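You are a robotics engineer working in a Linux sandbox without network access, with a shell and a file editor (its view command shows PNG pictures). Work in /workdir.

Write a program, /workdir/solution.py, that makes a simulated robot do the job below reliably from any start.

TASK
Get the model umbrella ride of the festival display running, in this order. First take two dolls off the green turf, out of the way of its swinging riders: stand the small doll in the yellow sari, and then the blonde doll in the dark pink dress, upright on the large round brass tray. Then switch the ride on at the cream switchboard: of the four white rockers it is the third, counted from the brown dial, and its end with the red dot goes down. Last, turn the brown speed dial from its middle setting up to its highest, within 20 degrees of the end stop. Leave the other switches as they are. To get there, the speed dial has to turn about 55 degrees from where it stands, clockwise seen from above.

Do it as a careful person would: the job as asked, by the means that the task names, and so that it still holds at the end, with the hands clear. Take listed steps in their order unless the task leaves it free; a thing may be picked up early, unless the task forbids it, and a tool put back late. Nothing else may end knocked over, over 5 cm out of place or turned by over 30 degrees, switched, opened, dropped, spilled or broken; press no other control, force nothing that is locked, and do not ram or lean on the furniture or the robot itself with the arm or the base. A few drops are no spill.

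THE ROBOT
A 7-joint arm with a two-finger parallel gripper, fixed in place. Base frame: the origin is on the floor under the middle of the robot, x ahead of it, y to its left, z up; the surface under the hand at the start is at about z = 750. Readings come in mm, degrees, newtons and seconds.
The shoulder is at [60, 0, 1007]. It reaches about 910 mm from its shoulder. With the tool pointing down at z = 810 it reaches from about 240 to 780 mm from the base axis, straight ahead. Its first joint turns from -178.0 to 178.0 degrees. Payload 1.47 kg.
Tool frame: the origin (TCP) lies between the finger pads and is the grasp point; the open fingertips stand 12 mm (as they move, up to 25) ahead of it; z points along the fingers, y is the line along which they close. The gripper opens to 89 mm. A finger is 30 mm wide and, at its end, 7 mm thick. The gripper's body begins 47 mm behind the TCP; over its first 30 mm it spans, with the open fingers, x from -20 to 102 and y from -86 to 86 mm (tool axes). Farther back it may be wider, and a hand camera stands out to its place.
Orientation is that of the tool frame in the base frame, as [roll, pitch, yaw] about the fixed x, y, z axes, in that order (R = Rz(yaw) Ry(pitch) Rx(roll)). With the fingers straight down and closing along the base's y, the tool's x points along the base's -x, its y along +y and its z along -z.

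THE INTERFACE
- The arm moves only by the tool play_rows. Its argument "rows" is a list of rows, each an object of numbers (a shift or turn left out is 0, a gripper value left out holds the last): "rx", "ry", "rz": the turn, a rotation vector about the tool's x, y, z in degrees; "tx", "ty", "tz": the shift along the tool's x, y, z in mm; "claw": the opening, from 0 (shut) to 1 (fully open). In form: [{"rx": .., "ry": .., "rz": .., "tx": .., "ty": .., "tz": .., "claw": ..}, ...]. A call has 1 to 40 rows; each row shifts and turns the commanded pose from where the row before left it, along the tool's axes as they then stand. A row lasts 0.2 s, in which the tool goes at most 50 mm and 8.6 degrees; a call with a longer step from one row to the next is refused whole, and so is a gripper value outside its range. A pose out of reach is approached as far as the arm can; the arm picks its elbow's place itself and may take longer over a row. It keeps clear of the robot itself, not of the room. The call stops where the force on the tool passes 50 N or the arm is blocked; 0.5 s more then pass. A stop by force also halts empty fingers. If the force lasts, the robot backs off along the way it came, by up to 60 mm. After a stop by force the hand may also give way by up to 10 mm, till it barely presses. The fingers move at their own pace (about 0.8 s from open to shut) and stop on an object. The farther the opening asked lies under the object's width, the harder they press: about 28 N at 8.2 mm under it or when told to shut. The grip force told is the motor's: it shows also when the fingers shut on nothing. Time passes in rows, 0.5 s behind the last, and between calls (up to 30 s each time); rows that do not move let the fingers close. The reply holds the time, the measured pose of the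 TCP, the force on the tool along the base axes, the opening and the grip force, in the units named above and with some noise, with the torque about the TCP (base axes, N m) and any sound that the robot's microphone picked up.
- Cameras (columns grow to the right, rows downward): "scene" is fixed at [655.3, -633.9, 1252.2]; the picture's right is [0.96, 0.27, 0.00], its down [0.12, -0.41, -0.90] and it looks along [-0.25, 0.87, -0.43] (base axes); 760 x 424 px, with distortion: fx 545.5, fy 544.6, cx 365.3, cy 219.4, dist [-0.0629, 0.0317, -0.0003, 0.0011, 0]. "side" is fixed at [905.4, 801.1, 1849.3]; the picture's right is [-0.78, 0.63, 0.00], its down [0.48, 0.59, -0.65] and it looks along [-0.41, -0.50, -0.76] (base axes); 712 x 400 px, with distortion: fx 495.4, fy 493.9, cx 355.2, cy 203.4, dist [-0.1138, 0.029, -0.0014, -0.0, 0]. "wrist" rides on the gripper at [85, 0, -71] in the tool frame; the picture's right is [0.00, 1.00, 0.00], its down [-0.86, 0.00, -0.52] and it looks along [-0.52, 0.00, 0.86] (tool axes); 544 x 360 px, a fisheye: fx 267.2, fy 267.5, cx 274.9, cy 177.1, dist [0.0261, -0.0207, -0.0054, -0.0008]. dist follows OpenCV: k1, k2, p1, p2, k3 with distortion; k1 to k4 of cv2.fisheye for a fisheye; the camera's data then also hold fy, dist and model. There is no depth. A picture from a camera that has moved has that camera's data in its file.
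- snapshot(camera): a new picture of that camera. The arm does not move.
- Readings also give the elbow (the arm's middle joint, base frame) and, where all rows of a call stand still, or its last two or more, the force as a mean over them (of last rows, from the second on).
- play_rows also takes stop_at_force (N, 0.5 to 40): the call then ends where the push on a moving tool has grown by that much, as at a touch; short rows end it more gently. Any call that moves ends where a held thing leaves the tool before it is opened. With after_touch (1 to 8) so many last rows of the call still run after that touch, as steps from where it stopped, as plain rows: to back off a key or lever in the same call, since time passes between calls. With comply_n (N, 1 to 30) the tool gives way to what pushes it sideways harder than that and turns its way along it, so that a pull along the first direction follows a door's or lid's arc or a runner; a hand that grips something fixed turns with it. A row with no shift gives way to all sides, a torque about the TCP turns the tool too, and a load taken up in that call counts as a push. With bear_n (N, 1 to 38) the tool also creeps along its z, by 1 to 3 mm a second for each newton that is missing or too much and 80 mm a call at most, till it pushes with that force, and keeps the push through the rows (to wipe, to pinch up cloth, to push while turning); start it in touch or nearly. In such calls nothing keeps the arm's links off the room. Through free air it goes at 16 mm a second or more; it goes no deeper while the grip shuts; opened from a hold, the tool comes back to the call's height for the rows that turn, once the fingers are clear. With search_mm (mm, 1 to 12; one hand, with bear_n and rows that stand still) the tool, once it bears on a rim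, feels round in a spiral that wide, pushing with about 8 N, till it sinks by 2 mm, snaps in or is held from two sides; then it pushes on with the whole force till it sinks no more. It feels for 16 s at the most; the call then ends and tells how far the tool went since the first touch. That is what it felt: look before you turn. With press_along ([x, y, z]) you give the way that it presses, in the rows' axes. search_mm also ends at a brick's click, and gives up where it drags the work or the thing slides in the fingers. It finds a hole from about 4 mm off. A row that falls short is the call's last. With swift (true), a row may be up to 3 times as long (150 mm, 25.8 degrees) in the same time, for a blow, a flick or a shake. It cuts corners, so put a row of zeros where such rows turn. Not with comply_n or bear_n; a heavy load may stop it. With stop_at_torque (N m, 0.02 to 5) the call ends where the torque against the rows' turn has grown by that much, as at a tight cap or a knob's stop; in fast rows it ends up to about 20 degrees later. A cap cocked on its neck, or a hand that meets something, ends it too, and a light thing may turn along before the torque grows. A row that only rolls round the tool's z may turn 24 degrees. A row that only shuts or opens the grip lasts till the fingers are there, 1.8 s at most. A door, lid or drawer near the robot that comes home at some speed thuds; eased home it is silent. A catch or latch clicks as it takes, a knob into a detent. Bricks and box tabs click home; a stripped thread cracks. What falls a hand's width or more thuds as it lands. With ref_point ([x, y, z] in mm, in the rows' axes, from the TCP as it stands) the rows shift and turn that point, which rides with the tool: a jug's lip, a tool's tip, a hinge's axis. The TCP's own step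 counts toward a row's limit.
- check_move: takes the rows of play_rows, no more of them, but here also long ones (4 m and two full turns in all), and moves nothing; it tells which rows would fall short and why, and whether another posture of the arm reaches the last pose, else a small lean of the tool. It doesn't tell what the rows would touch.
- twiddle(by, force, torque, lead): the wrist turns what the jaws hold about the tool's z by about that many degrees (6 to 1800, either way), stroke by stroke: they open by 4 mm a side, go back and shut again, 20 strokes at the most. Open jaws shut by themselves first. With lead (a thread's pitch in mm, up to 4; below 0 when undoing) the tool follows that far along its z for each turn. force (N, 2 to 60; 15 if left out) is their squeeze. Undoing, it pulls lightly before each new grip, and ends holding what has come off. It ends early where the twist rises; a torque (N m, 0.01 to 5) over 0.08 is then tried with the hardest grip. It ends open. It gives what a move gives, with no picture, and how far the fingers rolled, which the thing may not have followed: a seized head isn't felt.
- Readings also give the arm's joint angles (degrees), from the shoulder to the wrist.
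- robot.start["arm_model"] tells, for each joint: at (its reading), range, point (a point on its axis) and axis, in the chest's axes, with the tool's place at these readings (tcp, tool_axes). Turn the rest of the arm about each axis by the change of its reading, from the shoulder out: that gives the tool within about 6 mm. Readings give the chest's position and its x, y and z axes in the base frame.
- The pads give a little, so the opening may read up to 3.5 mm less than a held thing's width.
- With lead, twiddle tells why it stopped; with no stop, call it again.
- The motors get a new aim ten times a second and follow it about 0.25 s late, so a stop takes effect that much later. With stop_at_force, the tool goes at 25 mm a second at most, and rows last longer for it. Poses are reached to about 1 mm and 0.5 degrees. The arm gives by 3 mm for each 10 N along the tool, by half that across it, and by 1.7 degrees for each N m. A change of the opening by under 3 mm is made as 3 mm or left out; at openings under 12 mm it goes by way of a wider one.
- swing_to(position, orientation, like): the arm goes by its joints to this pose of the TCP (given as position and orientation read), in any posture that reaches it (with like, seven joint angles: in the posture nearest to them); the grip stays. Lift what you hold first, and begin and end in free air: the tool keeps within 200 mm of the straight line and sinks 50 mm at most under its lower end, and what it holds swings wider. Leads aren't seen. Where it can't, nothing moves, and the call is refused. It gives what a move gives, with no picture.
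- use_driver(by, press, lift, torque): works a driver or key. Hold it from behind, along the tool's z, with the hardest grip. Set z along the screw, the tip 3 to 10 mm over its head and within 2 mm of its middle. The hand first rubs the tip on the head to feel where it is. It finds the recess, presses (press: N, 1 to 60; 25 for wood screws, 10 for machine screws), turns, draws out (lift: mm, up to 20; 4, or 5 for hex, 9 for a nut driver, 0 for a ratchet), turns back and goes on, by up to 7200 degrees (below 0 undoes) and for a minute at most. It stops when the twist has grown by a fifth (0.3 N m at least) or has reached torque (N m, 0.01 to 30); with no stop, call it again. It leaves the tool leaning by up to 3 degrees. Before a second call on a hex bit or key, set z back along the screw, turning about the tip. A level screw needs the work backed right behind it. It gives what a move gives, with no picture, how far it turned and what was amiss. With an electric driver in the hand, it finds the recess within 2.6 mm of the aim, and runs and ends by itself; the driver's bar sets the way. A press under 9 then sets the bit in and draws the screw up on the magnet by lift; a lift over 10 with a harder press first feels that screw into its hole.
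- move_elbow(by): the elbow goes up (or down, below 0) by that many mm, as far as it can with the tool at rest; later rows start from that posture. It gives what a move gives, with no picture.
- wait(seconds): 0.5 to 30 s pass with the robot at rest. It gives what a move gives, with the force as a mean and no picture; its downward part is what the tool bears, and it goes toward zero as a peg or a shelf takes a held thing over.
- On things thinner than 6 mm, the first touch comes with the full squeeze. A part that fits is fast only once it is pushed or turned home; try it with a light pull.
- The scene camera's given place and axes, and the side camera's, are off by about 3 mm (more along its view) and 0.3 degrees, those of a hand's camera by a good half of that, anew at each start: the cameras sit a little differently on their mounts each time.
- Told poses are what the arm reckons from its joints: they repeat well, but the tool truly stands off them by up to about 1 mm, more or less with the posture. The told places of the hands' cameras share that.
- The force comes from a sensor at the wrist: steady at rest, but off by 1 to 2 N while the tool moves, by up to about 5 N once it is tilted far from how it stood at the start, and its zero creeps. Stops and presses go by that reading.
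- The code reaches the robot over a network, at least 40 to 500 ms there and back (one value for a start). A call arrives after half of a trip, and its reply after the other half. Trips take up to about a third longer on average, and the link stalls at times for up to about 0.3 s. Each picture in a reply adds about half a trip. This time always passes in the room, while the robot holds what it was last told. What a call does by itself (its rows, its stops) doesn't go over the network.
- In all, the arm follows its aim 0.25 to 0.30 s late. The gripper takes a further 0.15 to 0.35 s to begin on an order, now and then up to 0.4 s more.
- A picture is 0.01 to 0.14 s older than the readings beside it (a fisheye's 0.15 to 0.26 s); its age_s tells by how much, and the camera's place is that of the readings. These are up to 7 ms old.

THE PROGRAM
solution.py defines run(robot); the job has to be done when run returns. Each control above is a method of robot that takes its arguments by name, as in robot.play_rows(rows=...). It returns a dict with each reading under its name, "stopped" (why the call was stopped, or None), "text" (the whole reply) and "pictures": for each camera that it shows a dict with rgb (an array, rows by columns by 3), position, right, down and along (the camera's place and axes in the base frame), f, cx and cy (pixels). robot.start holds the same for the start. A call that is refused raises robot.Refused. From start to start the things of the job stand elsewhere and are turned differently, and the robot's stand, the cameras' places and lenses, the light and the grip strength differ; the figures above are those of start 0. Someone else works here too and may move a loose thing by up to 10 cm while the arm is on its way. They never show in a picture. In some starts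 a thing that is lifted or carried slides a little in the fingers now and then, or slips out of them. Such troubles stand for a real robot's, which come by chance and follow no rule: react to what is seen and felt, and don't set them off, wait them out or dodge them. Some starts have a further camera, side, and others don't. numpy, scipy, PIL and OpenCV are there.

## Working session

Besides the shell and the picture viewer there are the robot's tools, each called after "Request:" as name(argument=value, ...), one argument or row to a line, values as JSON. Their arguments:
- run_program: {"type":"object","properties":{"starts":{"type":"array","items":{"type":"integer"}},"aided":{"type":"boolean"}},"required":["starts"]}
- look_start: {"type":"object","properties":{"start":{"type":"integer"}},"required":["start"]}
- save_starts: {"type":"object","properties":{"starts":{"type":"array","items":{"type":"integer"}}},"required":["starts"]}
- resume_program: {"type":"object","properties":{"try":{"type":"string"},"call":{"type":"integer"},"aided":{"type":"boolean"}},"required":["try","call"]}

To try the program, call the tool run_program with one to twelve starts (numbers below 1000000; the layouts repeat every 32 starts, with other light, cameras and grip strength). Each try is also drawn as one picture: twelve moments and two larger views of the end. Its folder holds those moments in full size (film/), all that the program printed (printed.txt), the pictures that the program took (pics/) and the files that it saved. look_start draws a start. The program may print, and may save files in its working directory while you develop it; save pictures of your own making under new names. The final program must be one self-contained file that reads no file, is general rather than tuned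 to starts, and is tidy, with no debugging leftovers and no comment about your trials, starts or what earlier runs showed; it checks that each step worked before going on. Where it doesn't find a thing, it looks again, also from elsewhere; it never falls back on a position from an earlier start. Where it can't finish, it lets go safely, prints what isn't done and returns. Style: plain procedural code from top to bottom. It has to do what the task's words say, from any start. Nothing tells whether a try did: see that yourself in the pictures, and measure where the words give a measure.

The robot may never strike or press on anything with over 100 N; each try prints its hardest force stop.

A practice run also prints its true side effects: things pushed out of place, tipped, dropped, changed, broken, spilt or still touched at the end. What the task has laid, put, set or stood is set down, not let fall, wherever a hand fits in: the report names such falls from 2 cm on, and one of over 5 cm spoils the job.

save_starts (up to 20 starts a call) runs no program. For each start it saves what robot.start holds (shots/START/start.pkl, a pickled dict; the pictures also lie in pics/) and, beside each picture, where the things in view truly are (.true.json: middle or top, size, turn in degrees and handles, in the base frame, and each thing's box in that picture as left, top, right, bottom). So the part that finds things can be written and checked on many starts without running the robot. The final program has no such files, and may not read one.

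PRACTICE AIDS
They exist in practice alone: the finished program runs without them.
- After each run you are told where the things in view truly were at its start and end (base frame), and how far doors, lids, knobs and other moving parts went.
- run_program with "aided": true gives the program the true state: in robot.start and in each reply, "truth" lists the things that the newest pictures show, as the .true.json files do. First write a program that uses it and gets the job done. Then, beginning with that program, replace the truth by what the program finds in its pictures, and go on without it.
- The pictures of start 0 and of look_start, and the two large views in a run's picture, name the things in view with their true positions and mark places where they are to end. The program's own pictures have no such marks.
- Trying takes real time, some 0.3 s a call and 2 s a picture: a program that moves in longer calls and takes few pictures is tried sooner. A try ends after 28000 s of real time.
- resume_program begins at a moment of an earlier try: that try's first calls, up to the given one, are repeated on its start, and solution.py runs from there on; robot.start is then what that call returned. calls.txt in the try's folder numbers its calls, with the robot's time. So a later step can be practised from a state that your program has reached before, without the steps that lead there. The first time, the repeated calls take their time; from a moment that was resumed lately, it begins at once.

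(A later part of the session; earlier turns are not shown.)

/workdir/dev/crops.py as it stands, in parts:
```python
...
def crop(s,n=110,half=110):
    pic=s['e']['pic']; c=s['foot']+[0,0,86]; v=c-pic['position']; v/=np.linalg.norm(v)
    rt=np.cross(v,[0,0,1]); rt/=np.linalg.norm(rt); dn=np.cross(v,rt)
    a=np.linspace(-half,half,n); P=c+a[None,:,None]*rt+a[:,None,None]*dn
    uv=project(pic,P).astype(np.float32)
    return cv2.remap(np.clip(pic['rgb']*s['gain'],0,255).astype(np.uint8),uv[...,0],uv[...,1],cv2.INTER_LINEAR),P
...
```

Request:
run_program(
  starts=[90,1109,1111,1112,1120,1124,1126,1130,1134,1139],
  aided=true,
)

```text
start 90: the program ran to its end; ended at 422 s after 258 calls; force stops 1, the hardest at 50 N; side effects: none; picture: runs/035_start90/film.png
truly, at the start (base frame, mm): yellow sari doll middle [780.0, 304.0, 841.0], turned 48.0 degrees; large brass tray middle [380.0, -233.0, 760.0], turned 170.0 degrees; blonde doll middle [912.0, 26.0, 842.0], turned 86.0 degrees; umbrella switch middle [624.0, -282.0, 802.0], turned to -0.0 degrees (shut 0.0, open 24.0); speed dial middle [625.0, -443.0, 813.0], turned to 60.0 degrees (shut 0.0, open 120.0); small potted plant middle [706.0, -64.0, 825.0], turned -90.0 degrees; rose-frocked doll rider middle [806.0, 128.0, 868.0], turned to -0.0 degrees (shut -70.0, open 70.0); swing switch middle [624.0, -235.0, 802.0], turned to -0.0 degrees (shut 0.0, open 24.0); umbrella ride canopy middle [862.0, 169.0, 1041.0], turned to -0.0 degrees (shut 0.0, open 360.0)
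truly, at the end (base frame, mm): yellow sari doll middle [363.0, -279.0, 839.0], turned -72.0 degrees; large brass tray middle [380.0, -233.0, 760.0], turned 170.0 degrees; blonde doll middle [414.0, -183.0, 840.0], turned -54.0 degrees; umbrella switch middle [625.0, -282.0, 802.0], turned to 24.0 degrees (shut 0.0, open 24.0); speed dial middle [625.0, -443.0, 813.0], turned to 114.2 degrees (shut 0.0, open 120.0); blonde doll's left arm middle [426.0, -202.0, 839.0], turned to 0.0 degrees (shut 0.0, open 130.0); blonde doll's right arm middle [382.0, -166.0, 846.0], turned to 48.8 degrees (shut 0.0, open 130.0); swing switch middle [624.0, -235.0, 802.0], turned to -0.0 degrees (shut 0.0, open 24.0); carousel switch middle [624.0, -329.0, 802.0], turned to -0.0 degrees (shut 0.0, open 24.0)
truly, parts that move: umbrella switch turns from 0 (shut) to 24 (open) degrees: -0 at the start, -0 to 24 on the way, 24 at the end; speed dial turns from 0 (shut) to 120 (open) degrees: 60 at the start, 60 to 114.2 on the way, 114.2 at the end; rose-frocked doll rider turns from -70 (shut) to 70 (open) degrees: -0 at the start, -0 to 3.2 on the way, 3.2 at the end; swing switch turns from 0 (shut) to 24 (open) degrees: -0 at the start, -0 to -0 on the way, -0 at the end; umbrella ride canopy turns from 0 (shut) to 360 (open) degrees: -0 at the start, -0 to 2682.3 on the way, 2682.3 at the end; canopy tassel turns from -60 (shut) to 60 (open) degrees: 0 at the start, 0 to 0 on the way, 0 at the end; blue-frocked doll rider turns from -70 (shut) to 70 (open) degrees: -0 at the start, -0 to 3.2 on the way, 3.2 at the end; black-hatted doll rider turns from -70 (shut) to 70 (open) degrees: 0 at the start, 0 to 3.6 on the way, 3.6 at the end
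The job is done.

start 1109: the program ran to its end; ended at 922 s after 512 calls; force stops 0; side effects: none; picture: runs/035_start1109/film.png
truly, at the start (base frame, mm): yellow sari doll middle [691.0, 401.0, 841.0], turned 8.0 degrees; large brass tray middle [363.0, 112.0, 760.0], turned -71.0 degrees; blonde doll middle [874.0, -135.0, 842.0], turned -17.0 degrees; umbrella switch middle [574.0, -232.0, 802.0], turned to -0.0 degrees (shut 0.0, open 24.0); speed dial middle [575.0, -393.0, 813.0], turned to 60.0 degrees (shut 0.0, open 120.0); umbrella ride canopy middle [812.0, 219.0, 1041.0], turned to -0.0 degrees (shut 0.0, open 360.0); blue-frocked doll rider middle [756.0, 259.0, 868.0], turned to -0.0 degrees (shut -70.0, open 70.0); rose-frocked doll rider middle [756.0, 178.0, 868.0], turned to -0.0 degrees (shut -70.0, open 70.0); small potted plant middle [573.0, 25.0, 825.0], turned -90.0 degrees; black-hatted doll rider middle [833.0, 284.0, 884.0], turned to 0.0 degrees (shut -70.0, open 70.0); floral-frocked doll rider middle [833.0, 153.0, 868.0], turned to -0.0 degrees (shut -70.0, open 70.0)
truly, at the end (base frame, mm): yellow sari doll middle [366.0, 163.0, 839.0], turned 27.0 degrees; large brass tray middle [363.0, 112.0, 760.0], turned -71.0 degrees; blonde doll middle [363.0, 51.0, 840.0], turned 80.0 degrees; umbrella switch middle [575.0, -232.0, 802.0], turned to 24.0 degrees (shut 0.0, open 24.0); speed dial middle [575.0, -393.0, 813.0], turned to 114.2 degrees (shut 0.0, open 120.0); carousel switch middle [574.0, -279.0, 802.0], turned to -0.0 degrees (shut 0.0, open 24.0); swing switch middle [574.0, -185.0, 802.0], turned to -0.0 degrees (shut 0.0, open 24.0); lights switch middle [575.0, -326.0, 802.0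], turned to 24.0 degrees (shut 0.0, open 24.0); blonde doll's right arm middle [370.0, 17.0, 843.0], turned to 38.0 degrees (shut 0.0, open 130.0)
truly, parts that move: umbrella switch turns from 0 (shut) to 24 (open) degrees: -0 at the start, -0 to 24 on the way, 24 at the end; speed dial turns from 0 (shut) to 120 (open) degrees: 60 at the start, 60 to 114.2 on the way, 114.2 at the end; umbrella ride canopy turns from 0 (shut) to 360 (open) degrees: -0 at the start, -0 to 3330.6 on the way, 3330.6 at the end; blue-frocked doll rider turns from -70 (shut) to 70 (open) degrees: -0 at the start, -0 to 3.7 on the way, 3.2 at the end; rose-frocked doll rider turns from -70 (shut) to 70 (open) degrees: -0 at the start, -0.4 to 3.2 on the way, 3.2 at the end; black-hatted doll rider turns from -70 (shut) to 70 (open) degrees: 0 at the start, 0 to 3.6 on the way, 3.6 at the end; floral-frocked doll rider turns from -70 (shut) to 70 (open) degrees: -0 at the start, -0 to 3.2 on the way, 3.2 at the end; carousel switch turns from 0 (shut) to 24 (open) degrees: -0 at the start, -0 to -0 on the way, -0 at the end
The job is done.

start 1111: the program ran to its end; ended at 299 s after 181 calls; force stops 0; side effects: doll pink tipped; doll pink was dropped, not set down; blonde doll was let fall 6 cm into its place; picture: runs/035_start1111/film.png
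truly, at the start (base frame, mm): yellow sari doll middle [612.0, 360.0, 841.0], turned 132.0 degrees; large brass tray middle [361.0, 211.0, 760.0], turned 132.0 degrees; blonde doll middle [930.0, -92.0, 842.0], turned -78.0 degrees; umbrella switch middle [574.0, -232.0, 802.0], turned to -0.0 degrees (shut 0.0, open 24.0); speed dial middle [575.0, -393.0, 813.0], turned to 60.0 degrees (shut 0.0, open 120.0); swing switch middle [574.0, -185.0, 802.0], turned to -0.0 degrees (shut 0.0, open 24.0); small potted plant middle [670.0, -14.0, 825.0], turned -90.0 degrees; carousel switch middle [574.0, -279.0, 802.0], turned to -0.0 degrees (shut 0.0, open 24.0); lights switch middle [575.0, -326.0, 802.0], turned to 24.0 degrees (shut 0.0, open 24.0)
truly, at the end (base frame, mm): yellow sari doll middle [349.0, 256.0, 839.0], turned -176.0 degrees; large brass tray middle [361.0, 211.0, 760.0], turned 132.0 degrees; blonde doll middle [942.0, 74.0, 784.0], turned -8.0 degrees; umbrella switch middle [574.0, -232.0, 802.0], turned to -0.0 degrees (shut 0.0, open 24.0); speed dial middle [575.0, -393.0, 813.0], turned to 60.0 degrees (shut 0.0, open 120.0)
truly, parts that move: umbrella switch turns from 0 (shut) to 24 (open) degrees: -0 at the start, -0 to -0 on the way, -0 at the end; speed dial turns from 0 (shut) to 120 (open) degrees: 60 at the start, 60 to 60 on the way, 60 at the end; swing switch turns from 0 (shut) to 24 (open) degrees: -0 at the start, -0 to -0 on the way, -0 at the end; carousel switch turns from 0 (shut) to 24 (open) degrees: -0 at the start, -0 to -0 on the way, -0 at the end; lights switch turns from 0 (shut) to 24 (open) degrees: 24 at the start, 24 to 24 on the way, 24 at the end; canopy tassel turns from -60 (shut) to 60 (open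) degrees: 0 at the start, 0 to 0 on the way, 0 at the end; umbrella ride canopy turns from 0 (shut) to 360 (open) degrees: -0 at the start, -0 to -0 on the way, -0 at the end; rose-frocked doll rider turns from -70 (shut) to 70 (open) degrees: -0 at the start, -0 to -0 on the way, -0 at the end
While standing the blonde doll on the tray: there is no way to take the blonde doll.
While standing the blonde doll on the tray: there is no way to take the blonde doll.
While standing the blonde doll on the tray: there is no way to take the blonde doll.
While standing the blonde doll on the tray: there is no way to take the blonde doll.
Not done: standing the blonde doll on the tray; switching the ride on; turning the dial up; taking the hand clear.

start 1112: the program ran to its end; ended at 467 s after 298 calls; force stops 0; side effects: none; picture: runs/035_start1112/film.png
truly, at the start (base frame, mm): yellow sari doll middle [703.0, 329.0, 841.0], turned 65.0 degrees; large brass tray middle [328.0, 123.0, 760.0], turned 72.0 degrees; blonde doll middle [934.0, 55.0, 842.0], turned 46.0 degrees; umbrella switch middle [574.0, -32.0, 802.0], turned to -0.0 degrees (shut 0.0, open 24.0); speed dial middle [575.0, -193.0, 813.0], turned to 60.0 degrees (shut 0.0, open 120.0); carousel switch middle [574.0, -79.0, 802.0], turned to -0.0 degrees (shut 0.0, open 24.0); lights switch middle [575.0, -126.0, 802.0], turned to 24.0 degrees (shut 0.0, open 24.0); swing switch middle [574.0, 15.0, 802.0], turned to -0.0 degrees (shut 0.0, open 24.0); small potted plant middle [573.0, 148.0, 825.0], turned -90.0 degrees; sponge middle [300.0, -240.0, 766.0]
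truly, at the end (base frame, mm): yellow sari doll middle [307.0, 166.0, 839.0], turned 169.0 degrees; large brass tray middle [328.0, 123.0, 760.0], turned 72.0 degrees; blonde doll middle [357.0, 69.0, 840.0], turned -149.0 degrees; umbrella switch middle [576.0, -32.0, 802.0], turned to 24.0 degrees (shut 0.0, open 24.0); speed dial middle [575.0, -193.0, 813.0], turned to 114.9 degrees (shut 0.0, open 120.0); lights switch middle [575.0, -126.0, 802.0], turned to 24.0 degrees (shut 0.0, open 24.0); carousel switch middle [574.0, -79.0, 802.0], turned to -0.0 degrees (shut 0.0, open 24.0); blonde doll's left arm middle [337.0, 59.0, 839.0], turned to 1.7 degrees (shut 0.0, open 130.0); blonde doll's right arm middle [378.0, 96.0, 843.0], turned to 34.8 degrees (shut 0.0, open 130.0); swing switch middle [574.0, 15.0, 802.0], turned to -0.0 degrees (shut 0.0, open 24.0)
truly, parts that move: umbrella switch turns from 0 (shut) to 24 (open) degrees: -0 at the start, -0 to 24 on the way, 24 at the end; speed dial turns from 0 (shut) to 120 (open) degrees: 60 at the start, 60 to 114.9 on the way, 114.9 at the end; carousel switch turns from 0 (shut) to 24 (open) degrees: -0 at the start, -0 to -0 on the way, -0 at the end; lights switch turns from 0 (shut) to 24 (open) degrees: 24 at the start, 24 to 24 on the way, 24 at the end; swing switch turns from 0 (shut) to 24 (open) degrees: -0 at the start, -0 to -0 on the way, -0 at the end; spray bottle trigger turns from 0 (shut) to 20 (open) degrees: -0 at the start, -0 to -0 on the way, -0 at the end; canopy tassel turns from -60 (shut) to 60 (open) degrees: 0 at the start, 0 to 0 on the way, 0 at the end; umbrella ride canopy turns from 0 (shut) to 360 (open) degrees: -0 at the start, -0 to 2326.4 on the way, 2326.4 at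 the end
The job is done.

start 1120: the program ran to its end; ended at 466 s after 326 calls; force stops 0; side effects: none; picture: runs/035_start1120/film.png
truly, at the start (base frame, mm): yellow sari doll middle [690.0, 356.0, 841.0], turned -89.0 degrees; large brass tray middle [329.0, 372.0, 760.0], turned -178.0 degrees; blonde doll middle [664.0, 60.0, 842.0], turned 87.0 degrees; umbrella switch middle [574.0, 18.0, 802.0], turned to -0.0 degrees (shut 0.0, open 24.0); speed dial middle [575.0, -143.0, 813.0], turned to 60.0 degrees (shut 0.0, open 120.0); spray bottle trigger middle [412.0, -535.0, 975.0], turned to -0.0 degrees (shut 0.0, open 20.0); ride switchboard plug middle [596.0, -420.0, 835.0], turned -90.0 degrees; ride switchboard cord middle [569.0, -324.0, 765.0]; spray bottle middle [400.0, -500.0, 885.0], turned 110.0 degrees; sponge middle [300.0, -190.0, 766.0]; lights switch middle [576.0, -76.0, 802.0], turned to 24.0 degrees (shut 0.0, open 24.0); carousel switch middle [574.0, -29.0, 802.0], turned to -0.0 degrees (shut 0.0, open 24.0); blonde doll's right arm middle [680.0, 26.0, 851.0], turned to 62.0 degrees (shut 0.0, open 130.0); swing switch middle [574.0, 65.0, 802.0], turned to -0.0 degrees (shut 0.0, open 24.0)
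truly, at the end (base frame, mm): yellow sari doll middle [306.0, 411.0, 839.0], turned -9.0 degrees; large brass tray middle [329.0, 372.0, 760.0], turned -178.0 degrees; blonde doll middle [369.0, 336.0, 840.0], turned 24.0 degrees; umbrella switch middle [576.0, 18.0, 802.0], turned to 24.0 degrees (shut 0.0, open 24.0); speed dial middle [575.0, -143.0, 813.0], turned to 113.7 degrees (shut 0.0, open 120.0); lights switch middle [576.0, -76.0, 802.0], turned to 24.0 degrees (shut 0.0, open 24.0); carousel switch middle [574.0, -29.0, 802.0], turned to -0.0 degrees (shut 0.0, open 24.0); swing switch middle [574.0, 65.0, 802.0], turned to -0.0 degrees (shut 0.0, open 24.0)
truly, parts that move: umbrella switch turns from 0 (shut) to 24 (open) degrees: -0 at the start, -0 to 24 on the way, 24 at the end; speed dial turns from 0 (shut) to 120 (open) degrees: 60 at the start, 59.9 to 113.7 on the way, 113.7 at the end; spray bottle trigger turns from 0 (shut) to 20 (open) degrees: -0 at the start, -0 to -0 on the way, -0 at the end; lights switch turns from 0 (shut) to 24 (open) degrees: 24 at the start, 24 to 24 on the way, 24 at the end; carousel switch turns from 0 (shut) to 24 (open) degrees: -0 at the start, -0 to -0 on the way, -0 at the end; blonde doll's right arm turns from 0 (shut) to 130 (open) degrees: 62 at the start, 23 to 62 on the way, 23 at the end; swing switch turns from 0 (shut) to 24 (open) degrees: -0 at the start, -0 to -0 on the way, -0 at the end; blonde doll's left arm turns from 0 (shut) to 130 (open) degrees: 6 at the start, -0 to 6 on the way, 0 at the end
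The job is done.

start 1124: the program ran to its end; ended at 344 s after 228 calls; force stops 0; side effects: doll pink tipped; doll pink was dropped, not set down; blonde doll was let fall 6 cm into its place; picture: runs/035_start1124/film.png
truly, at the start (base frame, mm): yellow sari doll middle [711.0, 444.0, 841.0], turned 100.0 degrees; large brass tray middle [357.0, -144.0, 760.0], turned -96.0 degrees; blonde doll middle [859.0, -115.0, 842.0], turned -80.0 degrees; umbrella switch middle [624.0, -282.0, 802.0], turned to -0.0 degrees (shut 0.0, open 24.0); speed dial middle [625.0, -443.0, 813.0], turned to 60.0 degrees (shut 0.0, open 120.0); sponge middle [350.0, -490.0, 766.0]; lights switch middle [625.0, -376.0, 802.0], turned to 24.0 degrees (shut 0.0, open 24.0)
truly, at the end (base frame, mm): yellow sari doll middle [348.0, -203.0, 844.0], turned 9.0 degrees; large brass tray middle [357.0, -144.0, 760.0], turned -96.0 degrees; blonde doll middle [862.0, 26.0, 786.0], turned 8.0 degrees; umbrella switch middle [624.0, -282.0, 802.0], turned to -0.0 degrees (shut 0.0, open 24.0); speed dial middle [625.0, -443.0, 813.0], turned to 60.0 degrees (shut 0.0, open 120.0); umbrella ride canopy middle [862.0, 169.0, 1041.0], turned to 0.0 degrees (shut 0.0, open 360.0); small potted plant middle [623.0, 35.0, 825.0], turned -90.0 degrees
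truly, parts that move: umbrella switch turns from 0 (shut) to 24 (open) degrees: -0 at the start, -0 to -0 on the way, -0 at the end; speed dial turns from 0 (shut) to 120 (open) degrees: 60 at the start, 60 to 60 on the way, 60 at the end; lights switch turns from 0 (shut) to 24 (open) degrees: 24 at the start, 24 to 24 on the way, 24 at the end; swing switch turns from 0 (shut) to 24 (open) degrees: -0 at the start, -0 to -0 on the way, -0 at the end; canopy tassel turns from -60 (shut) to 60 (open) degrees: 0 at the start, 0 to 0 on the way, 0 at the end; umbrella ride canopy turns from 0 (shut) to 360 (open) degrees: -0 at the start, -0 to -0 on the way, 0 at the end; blue-frocked doll rider turns from -70 (shut) to 70 (open) degrees: -0 at the start, -0 to -0 on the way, -0 at the end; rose-frocked doll rider turns from -70 (shut) to 70 (open) degrees: -0 at the start, -0.1 to -0 on the way, -0.1 at the end
While standing the blonde doll on the tray: there is no way to take the blonde doll.
While standing the blonde doll on the tray: there is no way to take the blonde doll.
While standing the blonde doll on the tray: there is no way to take the blonde doll.
While standing the blonde doll on the tray: there is no way to take the blonde doll.
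Not done: standing the blonde doll on the tray; switching the ride on; turning the dial up; taking the hand clear.

start 1126: the program ran to its end; ended at 901 s after 450 calls; force stops 1, the hardest at 50 N; side effects: none; picture: runs/035_start1126/film.png
truly, at the start (base frame, mm): yellow sari doll middle [609.0, 333.0, 841.0], turned 124.0 degrees; large brass tray middle [298.0, 103.0, 760.0], turned 177.0 degrees; blonde doll middle [779.0, 6.0, 842.0], turned 38.0 degrees; umbrella switch middle [574.0, -232.0, 802.0], turned to -0.0 degrees (shut 0.0, open 24.0); speed dial middle [575.0, -393.0, 813.0], turned to 60.0 degrees (shut 0.0, open 120.0); canopy tassel middle [767.0, 167.0, 1005.0], turned to 0.0 degrees (shut -60.0, open 60.0); clay dancer figurine middle [541.0, 537.0, 823.0], turned 2.0 degrees; umbrella ride canopy middle [812.0, 219.0, 1041.0], turned to -0.0 degrees (shut 0.0, open 360.0)
truly, at the end (base frame, mm): yellow sari doll middle [294.0, 155.0, 839.0], turned -114.0 degrees; large brass tray middle [298.0, 103.0, 760.0], turned 177.0 degrees; blonde doll middle [310.0, 53.0, 840.0], turned 31.0 degrees; umbrella switch middle [575.0, -232.0, 802.0], turned to 24.0 degrees (shut 0.0, open 24.0); speed dial middle [575.0, -393.0, 813.0], turned to 115.3 degrees (shut 0.0, open 120.0); carousel switch middle [574.0, -279.0, 802.0], turned to -0.0 degrees (shut 0.0, open 24.0); lights switch middle [575.0, -326.0, 802.0], turned to 24.0 degrees (shut 0.0, open 24.0); swing switch middle [574.0, -185.0, 802.0], turned to -0.0 degrees (shut 0.0, open 24.0); small potted plant middle [537.0, -16.0, 825.0], turned -92.0 degrees
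truly, parts that move: umbrella switch turns from 0 (shut) to 24 (open) degrees: -0 at the start, -0 to 24 on the way, 24 at the end; speed dial turns from 0 (shut) to 120 (open) degrees: 60 at the start, 60 to 115.3 on the way, 115.3 at the end; canopy tassel turns from -60 (shut) to 60 (open) degrees: 0 at the start, 0 to 2.3 on the way, 2.3 at the end; umbrella ride canopy turns from 0 (shut) to 360 (open) degrees: -0 at the start, -0 to 2569.7 on the way, 2569.7 at the end; carousel switch turns from 0 (shut) to 24 (open) degrees: -0 at the start, -0 to -0 on the way, -0 at the end; lights switch turns from 0 (shut) to 24 (open) degrees: 24 at the start, 24 to 24 on the way, 24 at the end; swing switch turns from 0 (shut) to 24 (open) degrees: -0 at the start, -0 to -0 on the way, -0 at the end; blonde doll's right arm turns from 0 (shut) to 130 (open) degrees: 62 at the start, 23.3 to 62 on the way, 23.3 at the end
The job is done.

start 1130: the program ran to its end; ended at 598 s after 346 calls; force stops 0; side effects: none; picture: runs/035_start1130/film.png
truly, at the start (base frame, mm): yellow sari doll middle [583.0, 613.0, 841.0], turned -82.0 degrees; large brass tray middle [314.0, 450.0, 760.0], turned 158.0 degrees; blonde doll middle [707.0, 209.0, 842.0], turned 147.0 degrees; umbrella switch middle [574.0, 68.0, 802.0], turned to -0.0 degrees (shut 0.0, open 24.0); speed dial middle [575.0, -93.0, 813.0], turned to 60.0 degrees (shut 0.0, open 120.0); small potted plant middle [573.0, 420.0, 825.0], turned -90.0 degrees; blonde doll's left arm middle [690.0, 224.0, 841.0], turned to 6.0 degrees (shut 0.0, open 130.0); swing switch middle [575.0, 115.0, 802.0], turned to -0.0 degrees (shut 0.0, open 24.0); blonde doll's right arm middle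 [744.0, 207.0, 851.0], turned to 62.0 degrees (shut 0.0, open 130.0)
truly, at the end (base frame, mm): yellow sari doll middle [283.0, 483.0, 839.0], turned -126.0 degrees; large brass tray middle [314.0, 450.0, 760.0], turned 158.0 degrees; blonde doll middle [355.0, 410.0, 840.0], turned 33.0 degrees; umbrella switch middle [576.0, 68.0, 802.0], turned to 24.0 degrees (shut 0.0, open 24.0); speed dial middle [575.0, -93.0, 813.0], turned to 114.2 degrees (shut 0.0, open 120.0); lights switch middle [576.0, -26.0, 802.0], turned to 24.0 degrees (shut 0.0, open 24.0); carousel switch middle [574.0, 21.0, 802.0], turned to -0.0 degrees (shut 0.0, open 24.0); swing switch middle [575.0, 115.0, 802.0], turned to -0.0 degrees (shut 0.0, open 24.0)
truly, parts that move: umbrella switch turns from 0 (shut) to 24 (open) degrees: -0 at the start, -0 to 24 on the way, 24 at the end; speed dial turns from 0 (shut) to 120 (open) degrees: 60 at the start, 60 to 114.2 on the way, 114.2 at the end; blonde doll's left arm turns from 0 (shut) to 130 (open) degrees: 6 at the start, -0 to 6 on the way, -0 at the end; swing switch turns from 0 (shut) to 24 (open) degrees: -0 at the start, -0 to -0 on the way, -0 at the end; blonde doll's right arm turns from 0 (shut) to 130 (open) degrees: 62 at the start, 50.6 to 62 on the way, 50.6 at the end; lights switch turns from 0 (shut) to 24 (open) degrees: 24 at the start, 24 to 24 on the way, 24 at the end; carousel switch turns from 0 (shut) to 24 (open) degrees: -0 at the start, -0 to -0 on the way, -0 at the end; spray bottle trigger turns from 0 (shut) to 20 (open) degrees: -0 at the start, -0 to -0 on the way, -0 at the end
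The job is done.

start 1134: the program ran to its end; ended at 680 s after 359 calls; force stops 1, the hardest at 50 N; side effects: none; picture: runs/035_start1134/film.png
truly, at the start (base frame, mm): yellow sari doll middle [632.0, 391.0, 841.0], turned 23.0 degrees; large brass tray middle [341.0, 211.0, 760.0], turned 138.0 degrees; blonde doll middle [909.0, -87.0, 842.0], turned 149.0 degrees; umbrella switch middle [574.0, -132.0, 802.0], turned to -0.0 degrees (shut 0.0, open 24.0); speed dial middle [575.0, -293.0, 813.0], turned to 60.0 degrees (shut 0.0, open 120.0); small potted plant middle [573.0, 176.0, 825.0], turned -90.0 degrees; swing switch middle [574.0, -85.0, 802.0], turned to -0.0 degrees (shut 0.0, open 24.0); canopy tassel middle [767.0, 267.0, 1005.0], turned to 0.0 degrees (shut -60.0, open 60.0); carousel switch middle [574.0, -179.0, 802.0], turned to -0.0 degrees (shut 0.0, open 24.0); rose-frocked doll rider middle [756.0, 278.0, 868.0], turned to -0.0 degrees (shut -70.0, open 70.0); umbrella ride canopy middle [812.0, 319.0, 1041.0], turned to -0.0 degrees (shut 0.0, open 360.0)
truly, at the end (base frame, mm): yellow sari doll middle [325.0, 245.0, 839.0], turned 4.0 degrees; large brass tray middle [341.0, 211.0, 760.0], turned 138.0 degrees; blonde doll middle [378.0, 152.0, 840.0], turned 163.0 degrees; umbrella switch middle [575.0, -132.0, 802.0], turned to 24.0 degrees (shut 0.0, open 24.0); speed dial middle [575.0, -293.0, 813.0], turned to 113.9 degrees (shut 0.0, open 120.0); carousel switch middle [574.0, -179.0, 802.0], turned to -0.0 degrees (shut 0.0, open 24.0); lights switch middle [575.0, -226.0, 802.0], turned to 24.0 degrees (shut 0.0, open 24.0); swing switch middle [574.0, -85.0, 802.0], turned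 to -0.0 degrees (shut 0.0, open 24.0)
truly, parts that move: umbrella switch turns from 0 (shut) to 24 (open) degrees: -0 at the start, -0 to 24 on the way, 24 at the end; speed dial turns from 0 (shut) to 120 (open) degrees: 60 at the start, 60 to 113.9 on the way, 113.9 at the end; swing switch turns from 0 (shut) to 24 (open) degrees: -0 at the start, -0 to -0 on the way, -0 at the end; canopy tassel turns from -60 (shut) to 60 (open) degrees: 0 at the start, 0 to 2.3 on the way, 2.3 at the end; carousel switch turns from 0 (shut) to 24 (open) degrees: -0 at the start, -0 to -0 on the way, -0 at the end; rose-frocked doll rider turns from -70 (shut) to 70 (open) degrees: -0 at the start, -0 to 8.2 on the way, 3.2 at the end; umbrella ride canopy turns from 0 (shut) to 360 (open) degrees: -0 at the start, -0 to 3418.4 on the way, 3418.4 at the end; lights switch turns from 0 (shut) to 24 (open) degrees: 24 at the start, 24 to 24 on the way, 24 at the end
The job is done.

start 1139: the program ran to its end; ended at 470 s after 340 calls; force stops 1, the hardest at 50 N; side effects: none; picture: runs/035_start1139/film.png
truly, at the start (base frame, mm): yellow sari doll middle [662.0, 184.0, 841.0], turned -20.0 degrees; large brass tray middle [352.0, -212.0, 760.0], turned 105.0 degrees; blonde doll middle [889.0, -88.0, 842.0], turned -80.0 degrees; umbrella switch middle [574.0, -332.0, 802.0], turned to -0.0 degrees (shut 0.0, open 24.0); speed dial middle [575.0, -493.0, 813.0], turned to 60.0 degrees (shut 0.0, open 120.0); sponge middle [300.0, -540.0, 766.0]; carousel switch middle [574.0, -379.0, 802.0], turned to -0.0 degrees (shut 0.0, open 24.0); lights switch middle [575.0, -426.0, 802.0], turned to 24.0 degrees (shut 0.0, open 24.0)
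truly, at the end (base frame, mm): yellow sari doll middle [314.0, -236.0, 839.0], turned -163.0 degrees; large brass tray middle [352.0, -212.0, 760.0], turned 106.0 degrees; blonde doll middle [388.0, -179.0, 840.0], turned 91.0 degrees; umbrella switch middle [575.0, -332.0, 802.0], turned to 24.0 degrees (shut 0.0, open 24.0); speed dial middle [575.0, -493.0, 813.0], turned to 114.5 degrees (shut 0.0, open 120.0); blonde doll's right arm middle [401.0, -211.0, 843.0], turned to 35.0 degrees (shut 0.0, open 130.0); blonde doll's left arm middle [390.0, -156.0, 839.0], turned to 3.2 degrees (shut 0.0, open 130.0); swing switch middle [574.0, -285.0, 802.0], turned to -0.0 degrees (shut 0.0, open 24.0); carousel switch middle [574.0, -379.0, 802.0], turned to -0.0 degrees (shut 0.0, open 24.0); lights switch middle [575.0, -426.0, 802.0], turned to 24.0 degrees (shut 0.0, open 24.0)
truly, parts that move: umbrella switch turns from 0 (shut) to 24 (open) degrees: -0 at the start, -0 to 24 on the way, 24 at the end; speed dial turns from 0 (shut) to 120 (open) degrees: 60 at the start, 60 to 114.5 on the way, 114.5 at the end; carousel switch turns from 0 (shut) to 24 (open) degrees: -0 at the start, -0 to -0 on the way, -0 at the end; lights switch turns from 0 (shut) to 24 (open) degrees: 24 at the start, 24 to 24 on the way, 24 at the end; swing switch turns from 0 (shut) to 24 (open) degrees: -0 at the start, -0 to -0 on the way, -0 at the end; canopy tassel turns from -60 (shut) to 60 (open) degrees: 0 at the start, 0 to 0 on the way, 0 at the end; umbrella ride canopy turns from 0 (shut) to 360 (open) degrees: -0 at the start, -0 to 37555.6 on the way, 37555.6 at the end; rose-frocked doll rider turns from -70 (shut) to 70 (open) degrees: -0 at the start, -0 to 3.2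 on the way, 3.2 at the end
The job is done.
```

```bash
cd /workdir; for r in 1111 1124 1139 1109 1126; do echo "=== $r"; grep -E "DROPPED|take ->|take RAISED|plan_grasps|set_down|heard=\[|press_rocker|ride_turns" runs/035_start$r/log.txt | sed -E 's/J\[[^]]*\]//' | cut -c1-150 | head -48; done; python - <<'E'
from PIL import Image
ims=[Image.open(f'/workdir/runs/035_start{r}/film.png').crop((0,600,1280,1000)) for r in (1111,1124)]
o=Image.new('RGB',(1280,800)); [o.paste(i,(0,400*k)) for k,i in enumerate(ims)]; o.save('/workdir/dev/t.png')
E
```

```text
=== 1111
  58.4     plan_grasps -> grasp(z132 up0 az73 tilt30 S) [ye 612,360,756 y132 t0]
  87.9 take -> True tcp[605, 359, 926] w31.6 g24.9  [ye 610,360,792 y130 t3]
 110.1 set_down -> None tcp[371, 227, 958] w88.8 g0.0  [ye 349,256,754 y-176 t0]
 145.7     plan_grasps -> grasp(z145 up0 az-16 tilt50 S) [bl 930,-92,756 y-78 t0]
 181.9 take -> True tcp[926, -81, 940] w58.4 g27.6  [bl 927,-87,782 y-78 t4]
 190.4   DROPPED the blonde doll at [881. -50. 950.]
 199.1 set_down -> None tcp[820, -47, 1000] w88.8 g0.1  [bl 942,74,743 y-8 t89]
 225.2     plan_grasps ->  [bl 942,74,743 y-8 t89]
 225.2 take RAISED Trouble('there is no way to take the blonde doll')
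 250.6     plan_grasps ->  [bl 942,74,743 y-8 t89]
 250.6 take RAISED Trouble('there is no way to take the blonde doll')
 272.5     plan_grasps ->  [bl 942,74,743 y-8 t89]
 272.5 take RAISED Trouble('there is no way to take the blonde doll')
 294.5     plan_grasps ->  [bl 942,74,743 y-8 t89]
 294.5 take RAISED Trouble('there is no way to take the blonde doll')
=== 1124
  50.7     plan_grasps -> grasp(z132 up0 az55 tilt30 S) [ye 711,444,756 y100 t0]
  79.3 take -> True tcp[708, 448, 925] w30.8 g24.3  [ye 710,446,790 y104 t3]
  89.8   DROPPED the doll in the yellow sari at [530. 225. 927.]
  97.8 set_down -> None tcp[518, 187, 996] w88.7 g0.1  [ye 399,201,724 y76 t95]
 112.7     plan_grasps -> grasp(z132 up9 az156 tilt-30 S) [ye 399,201,724 y76 t95]
 144.9 take -> True tcp[355, 214, 822] w31.6 g24.0  [ye 401,198,752 y78 t100]
 167.5 set_down -> None tcp[347, -255, 946] w88.7 g0.1  [ye 348,-203,749 y9 t21]
 204.5     plan_grasps -> grasp(z145 up0 az-37 tilt40 S) [bl 859,-115,756 y-80 t0]
 231.1 take -> True tcp[859, -105, 939] w58.5 g27.7  [bl 861,-114,793 y-80 t1]
 236.8   DROPPED the blonde doll at [ 858. -105.  950.]
 244.6 set_down -> None tcp[817, -74, 1010] w88.7 g0.1  [bl 862,26,737 y8 t87]
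 270.9     plan_grasps ->  [bl 862,26,737 y8 t87]
 270.9 take RAISED Trouble('there is no way to take the blonde doll')
 294.5     plan_grasps ->  [bl 862,26,737 y8 t87]
 294.5 take RAISED Trouble('there is no way to take the blonde doll')
 315.3     plan_grasps ->  [bl 862,26,737 y8 t87]
 315.3 take RAISED Trouble('there is no way to take the blonde doll')
 339.0     plan_grasps ->  [bl 862,26,737 y8 t87]
 339.0 take RAISED Trouble('there is no way to take the blonde doll')
=== 1139
  53.2     plan_grasps -> grasp(z132 up0 az-23 tilt50 S) [ye 662,184,756 y-20 t0]
  89.3 take -> True tcp[664, 186, 927] w29.1 g25.0  [ye 667,186,793 y-26 t4]
 118.5 set_down -> None tcp[372, -218, 938] w88.8 g0.0  [ye 315,-235,754 y-163 t0]
 151.1     plan_grasps -> grasp(z145 up0 az5 tilt40 S) [bl 889,-88,756 y-80 t0]
 183.8 take -> True tcp[891, -76, 939] w58.5 g27.4  [bl 897,-84,793 y-60 t1]
 196.1   DROPPED the blonde doll at [ 621. -292. 1006.]
 203.8 set_down -> None tcp[606, -244, 1068] w88.8 g0.1  [bl 763,-274,743 y-53 t89]
 226.3     plan_grasps -> grasp(z52 up0 az37 tilt20 R) [bl 763,-274,743 y-53 t89]
 252.0 take -> True tcp[731, -294, 824] w63.6 g27.5  [bl 762,-268,782 y-50 t89]
 280.5 set_down -> None tcp[546, 278, 866] w87.3 g0.0  [bl 481,295,745 y77 t92]
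 289.4     plan_grasps -> grasp(z145 up0 az180 tilt-20 S) [bl 481,295,745 y77 t92]
 317.8 take -> True tcp[414, 299, 819] w66.3 g27.3  [bl 482,293,782 y79 t92]
 349.1 set_down -> None tcp[388, -180, 996] w87.3 g0.0  [bl 388,-179,754 y91 t0]
 426.2 press_rocker -> None tcp[599, -329, 891] w88.8 g0.1 
 436.3 ride_turns -> True
=== 1109
  62.2     plan_grasps -> grasp(z132 up0 az-7 tilt30 S) [ye 691,401,756 y8 t0]
 103.7 take -> True tcp[691, 404, 925] w31.7 g24.4  [ye 692,405,794 y9 t2]
 112.9   DROPPED the doll in the yellow sari at [591. 367. 928.]
 122.2 set_down -> None tcp[554, 384, 997] w88.8 g0.0  [ye 596,381,756 y-16 t0]
 139.2     plan_grasps -> grasp(z132 up0 az86 tilt40 S) [ye 596,381,756 y-16 t0]
 175.7 take -> True tcp[596, 380, 926] w32.0 g22.2  [ye 595,382,792 y-19 t2]
 200.0 set_down -> None tcp[400, 123, 948] w88.8 g0.1  [ye 366,163,754 y27 t0]
 235.6     plan_grasps -> grasp(z145 up0 az-9 tilt40 S) [bl 874,-135,756 y-17 t0]
 275.0 take -> True tcp[861, -131, 940] w58.4 g27.7  [bl 874,-134,793 y-17 t1]
 284.6   DROPPED the blonde doll at [ 835. -141.  948.]
 293.7 set_down -> None tcp[784, -137, 1009] w88.8 g0.0  [bl 732,-80,744 y51 t89]
 311.7     plan_grasps -> grasp(z52 up0 az-38 tilt0 R) [bl 732,-80,744 y51 t89]
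 344.4 take -> True tcp[759, -101, 829] w63.7 g22.8  [bl 730,-82,775 y54 t95]
 372.4 set_down -> None tcp[506, 328, 875] w86.8 g0.1  [bl 485,353,744 y33 t92]
 383.3     plan_grasps -> grasp(z145 up0 az136 tilt-30 S) [bl 485,353,744 y33 t92]
 418.2 take -> True tcp[442, 401, 819] w66.3 g27.1  [bl 485,351,782 y35 t92]
 463.9 set_down -> None tcp[337, 81, 964] w86.8 g0.0  [bl 214,-20,722 y129 t94]
 503.4     plan_grasps -> grasp(z52 up0 az31 tilt-30 R) [bl 211,-19,721 y135 t94]
 539.7 take -> True tcp[241, 8, 824] w61.1 g27.6  [bl 211,-20,759 y134 t95]
 568.3 set_down -> None tcp[533, 297, 862] w86.5 g0.1  [bl 485,362,737 y42 t90]
 593.2     plan_grasps -> grasp(z145 up0 az146 tilt-30 S) [bl 485,362,737 y42 t90]
 629.7 take -> False tcp[437, 402, 814] w56.4 g25.2  [bl 486,362,739 y40 t88]
 641.0 set_down -> None tcp[404, 424, 877] w86.5 g0.0  [bl 490,364,740 y43 t92]
 657.6     plan_grasps -> grasp(z145 up0 az146 tilt-30 S) [bl 490,364,740 y43 t92]
 688.0 take -> True tcp[440, 405, 824] w67.7 g27.2  [bl 489,362,778 y45 t92]
 732.4 set_down -> None tcp[289, 123, 947] w86.8 g0.0  [bl 207,87,750 y128 t0]
 762.1     plan_grasps -> grasp(z145 up0 az157 tilt60 S) [bl 207,87,750 y128 t0]
 802.2 take -> True tcp[210, 75, 934] w58.4 g26.8  [bl 203,85,787 y128 t3]
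 827.8 set_down -> None tcp[379, -16, 945] w86.8 g0.0  [bl 363,51,754 y80 t0]
 868.4 press_rocker -> None tcp[591, -230, 906] w88.8 g0.1 
 881.5 ride_turns -> True
=== 1126
  67.7     plan_grasps -> grasp(z132 up0 az51 tilt30 S) [ye 609,333,756 y124 t0]
 113.7 take -> True tcp[607, 334, 925] w32.8 g18.9  [ye 604,331,794 y123 t2]
 127.6   DROPPED the doll in the yellow sari at [329. 336. 928.]
 137.5 set_down -> None tcp[353, 305, 998] w88.3 g0.1  [ye 316,325,750 y-150 t0]
 148.5     plan_grasps -> grasp(z132 up0 az131 tilt30 S) [ye 316,325,750 y-150 t0]
 188.4 take -> True tcp[315, 323, 920] w32.8 g19.0  [ye 316,325,785 y-151 t2]
 209.2 set_down -> None tcp[334, 131, 958] w88.3 g0.0  [ye 294,155,754 y-114 t0]
 249.0     plan_grasps -> grasp(z145 up0 az40 tilt30 S) [bl 779,6,756 y38 t0]
 290.9 take -> True tcp[773, 1, 938] w58.4 g19.3  [bl 778,7,793 y38 t1]
 301.6   DROPPED the blonde doll at [660. 127. 966.]
 311.2 set_down -> None tcp[645, 90, 1035] w88.8 g0.0  [bl 596,11,738 y158 t87]
 345.7     plan_grasps -> grasp(z52 up0 az65 tilt-20 R) [bl 596,11,738 y158 t87]
 382.6 take -> True tcp[610, 47, 828] w55.2 g19.5  [bl 600,10,753 y180 t100]
 403.5 set_down -> None tcp[601, 224, 908] w88.8 g0.1  [bl 574,133,743 y-175 t89]
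 423.1     plan_grasps -> grasp(z52 up0 az88 tilt-30 R) [bl 574,133,743 y-175 t89]
 466.1 take -> True tcp[574, 174, 824] w56.3 g19.6  [bl 576,142,746 y-176 t95]
 487.2 set_down -> None tcp[472, 362, 905] w88.8 g0.1  [bl 542,281,737 y-146 t87]
 507.6     plan_grasps -> grasp(z145 up0 az-45 tilt-10 S) [bl 542,281,737 y-146 t87]
 546.0 take -> True tcp[579, 235, 824] w68.0 g19.7  [bl 542,281,773 y-146 t87]
 569.6 set_down -> None tcp[475, 188, 909] w88.8 g0.0  [bl 450,193,738 y172 t89]
 586.8     plan_grasps -> grasp(z52 up0 az80 tilt0 R) [bl 450,193,738 y172 t89]
 622.2 take -> True tcp[456, 229, 818] w63.2 g20.3  [bl 450,193,777 y172 t89]
 646.0 set_down -> None tcp[517, 234, 866] w88.8 g0.0  [bl 489,259,742 y52 t92]
 658.4     plan_grasps -> grasp(z145 up0 az147 tilt-30 S) [bl 489,259,742 y52 t92]
 699.4 take -> True tcp[437, 291, 824] w67.2 g17.6  [bl 488,254,779 y50 t90]
 717.8 set_down -> None tcp[396, 254, 913] w88.8 g0.1  [bl 457,212,745 y48 t92]
 737.2     plan_grasps -> grasp(z145 up0 az145 tilt-30 S) [bl 457,212,745 y48 t92]
 770.2 take -> True tcp[410, 248, 817] w66.4 g16.9  [bl 457,208,782 y45 t89]
 800.4 set_down -> None tcp[340, -10, 946] w87.2 g0.0  [bl 310,53,754 y31 t0]
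 850.1 press_rocker -> None tcp[592, -235, 906] w88.8 g0.1 
 858.0 ride_turns -> True
```

View /workdir/dev/t.png

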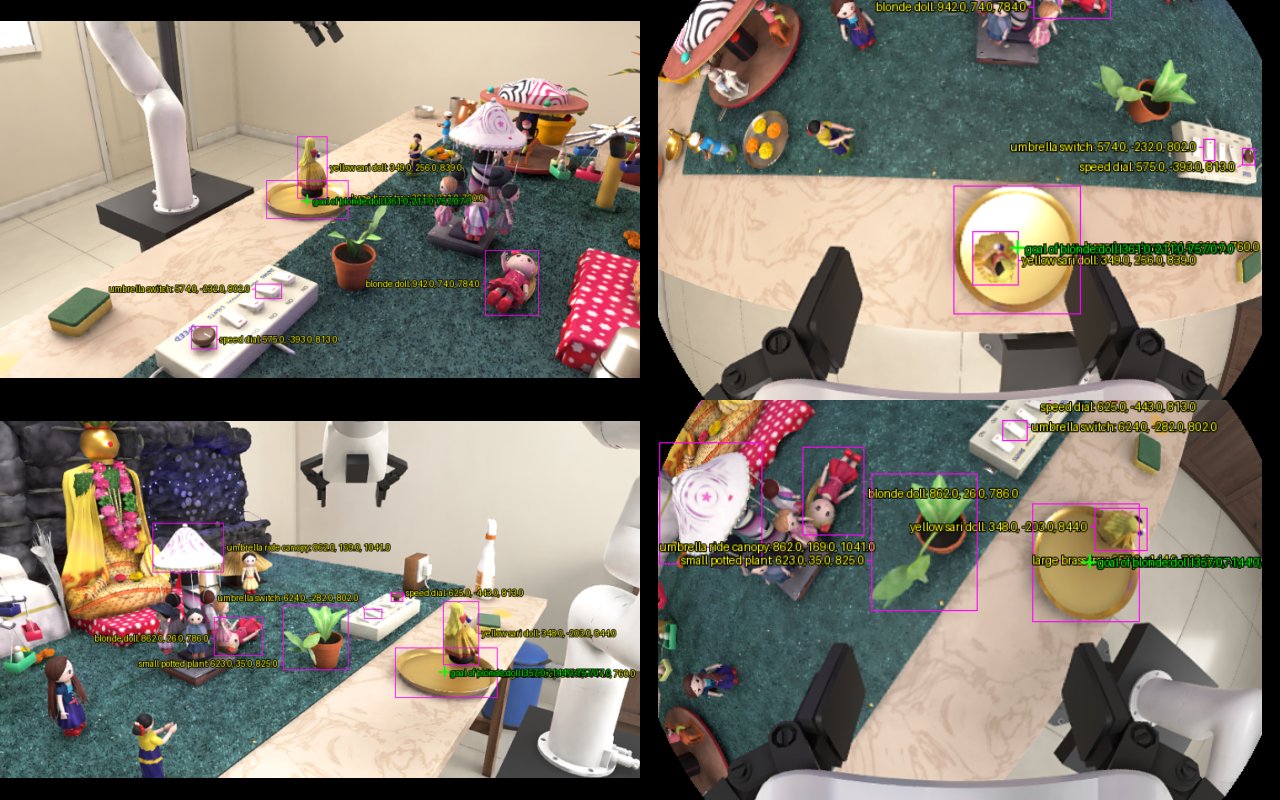

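```bash
cd /workdir/dev; sed -n '/^def standing_turns/,/^def find_ride/p' src/c_see.py; grep -n "^def " src/c_see.py | tr '\n' ' '; grep -n -A6 "167.5" ../runs/035_start1124/log.txt | cut -c1-200
```

```text
def standing_turns():
    return np.array([about(UP, a) for a in range(0, 360, 60)])


def lying_turns():
    return np.array([about(UP, a) @ about([0, 1, 0], 95.0) @ about(UP, b)
                     for a in range(0, 360, 24) for b in range(0, 360, 90)])


def likely_spots(evidence, spots, heights, count):
    """The spots above which the views show most of the wanted colours."""
    probes = spots[:, None] + np.array(heights, float)[:, None] * UP
    index = [pixel_index(view, probes) for view, _ in evidence]
    total = sum(odds.max(0)[i].sum(1) for (_, odds), i in zip(evidence, index))
    shown = sum(view.valid.ravel()[i].sum(1) for (view, _), i in zip(evidence, index))
    return spots[np.argsort(-total / (shown + len(heights) / 2))[:count]]


def locate(ctx, views, balls, spots, kinds):
    """The pose in which a model best explains the views, starting from these spots and turns."""
    rough, fine = make_skin(balls, 14.0), make_skin(balls, 5.0)
    evidence = [(view, colour_odds(ctx, view, rough.names)) for view in views]
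    lying = kinds[0][2, 2] < 0.999
    spots = likely_spots(evidence, spots, [15, 35] if lying else [ball[2] for ball in balls],
                         max(6000 // len(kinds), 250))
    middles, turns = np.repeat(spots, len(kinds), 0), np.tile(kinds, (len(spots), 1, 1))
    scores = fitness(*match(evidence, rough, resting(ctx, rough, middles, turns), turns))
    best = leaders(middles, scores, 15, 40.0)
    middles, turns, total, pixels = climb(ctx, evidence, rough, middles[best], turns[best],
                                          lying, (8.0, 4.0))
    spot = middles[np.argmax(fitness(total, pixels))]
    near = np.flatnonzero(np.linalg.norm(middles - spot, axis=1) < 40.0)
    turns = (turns[near[np.argsort(-total[near])[:2]], None]
             @ np.array([about(UP, a) for a in (0, 90, 180, 270)])).reshape(-1, 3, 3)
    middles = np.tile(spot, (len(turns), 1))
    for steps in ((6.0, 3.0), (1.5, 0.7)):
        middles, turns, total, pixels = climb(ctx, evidence, fine, middles, turns, lying, steps)
        best = [np.argmax(total)]
        middles, turns, total, pixels = middles[best], turns[best], total[best], pixels[best]
    return SimpleNamespace(place=resting(ctx, fine, middles, turns)[0], turn=turns[0],
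                           total=total[0], fitness=fitness(total, pixels)[0])


def spots_near(ctx, middle, radius):
    """Ground points within reach round a middle."""
    points = level_points(np.arange(150.0, 1050.0, 14.0), np.arange(-850.0, 950.0, 14.0), TURF_Z)
    close = np.linalg.norm(points[..., :2] - middle[:2], axis=-1) < radius
    return points[close & in_reach(ctx, points)]


def find_ride(ctx, views):
5:def lens_radius(picture, angle): 10:def project(view, points): 19:def pixel_index(view, points): 27:def sample(view, image, points): 34:def make_view(ctx, picture): 59:def colour_features(rgb, gains): 67:def balance_white(ctx, views): 80:def likeness(colour, name): 86:def level_points(xs, ys, z): 90:def top_view(views, images, points): 99:def ring_mean(values, count, inner, outer): 110:def peak(points, score): 117:def cell_of(points): 122:def in_reach(ctx, points): 126:def map_turf(views): 137:def find_tray(views, known=None): 158:def off_middle(ctx, points): 163:def over_tray(ctx, points, margin=0.0): 167:def ground_height(ctx, points): 172:def ground_hits(view): 178:def ground_likeness(ctx, view): 189:def make_skin(balls, spacing): 211:def colour_odds(ctx, view, names): 221:def match(evidence, skin, places, turns): 241:def fitness(total, pixels): 246:def resting(ctx, skin, middles, turns): 255:def climb(ctx, evidence, skin, middles, turns, free, steps): 274:def leaders(middles, scores, count, apart): 285:def standing_turns(): 289:def lying_turns(): 294:def likely_spots(evidence, spots, heights, count): 303:def locate(ctx, views, balls, spots, kinds): 328:def spots_near(ctx, middle, radius): 335:def find_ride(ctx, views): 347:def head_outline(view, centres, shape, scale): 359:def find_crown(view, centre): 375:def find_head(view, centres, shape): 386:def brownness(view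): 390:def paleness(view): 394:def find_dial(ctx, views, xs, ys): 407:def board_points(dial, direction, along, across, z): 413:def find_row(views, dial): 424:def find_marks(view, dial, direction): 443:def read_pointer(view, dial): 456:def covered(view, balls): 465:def bare_pixels(ctx, view): 474:def voxel_pixels(view, voxels): 479:def carve(ctx, voxels, view): 484:def map_solids(ctx, views, known): 32: 167.5 set_down -> None tcp[347, -255, 946] w88.7 g0.1 J[-20, 18, -44, 108, 35, 103, -143] [ye 348,-203,749 y9 t21]
33- 174.6 look_at -> view18
34- 182.2 look_at -> view19
35- 182.2 sighting -> pose([347, -202, 839] y23 t0 q0.96 tot6589) [ye 348,-203,749 y9 t21]
36- 192.7 look_at -> view20
37- 204.5 look_at -> view21
38- 204.5     plan_grasps -> grasp(z145 up0 az-37 tilt40 S) [bl 859,-115,756 y-80 t0]
```

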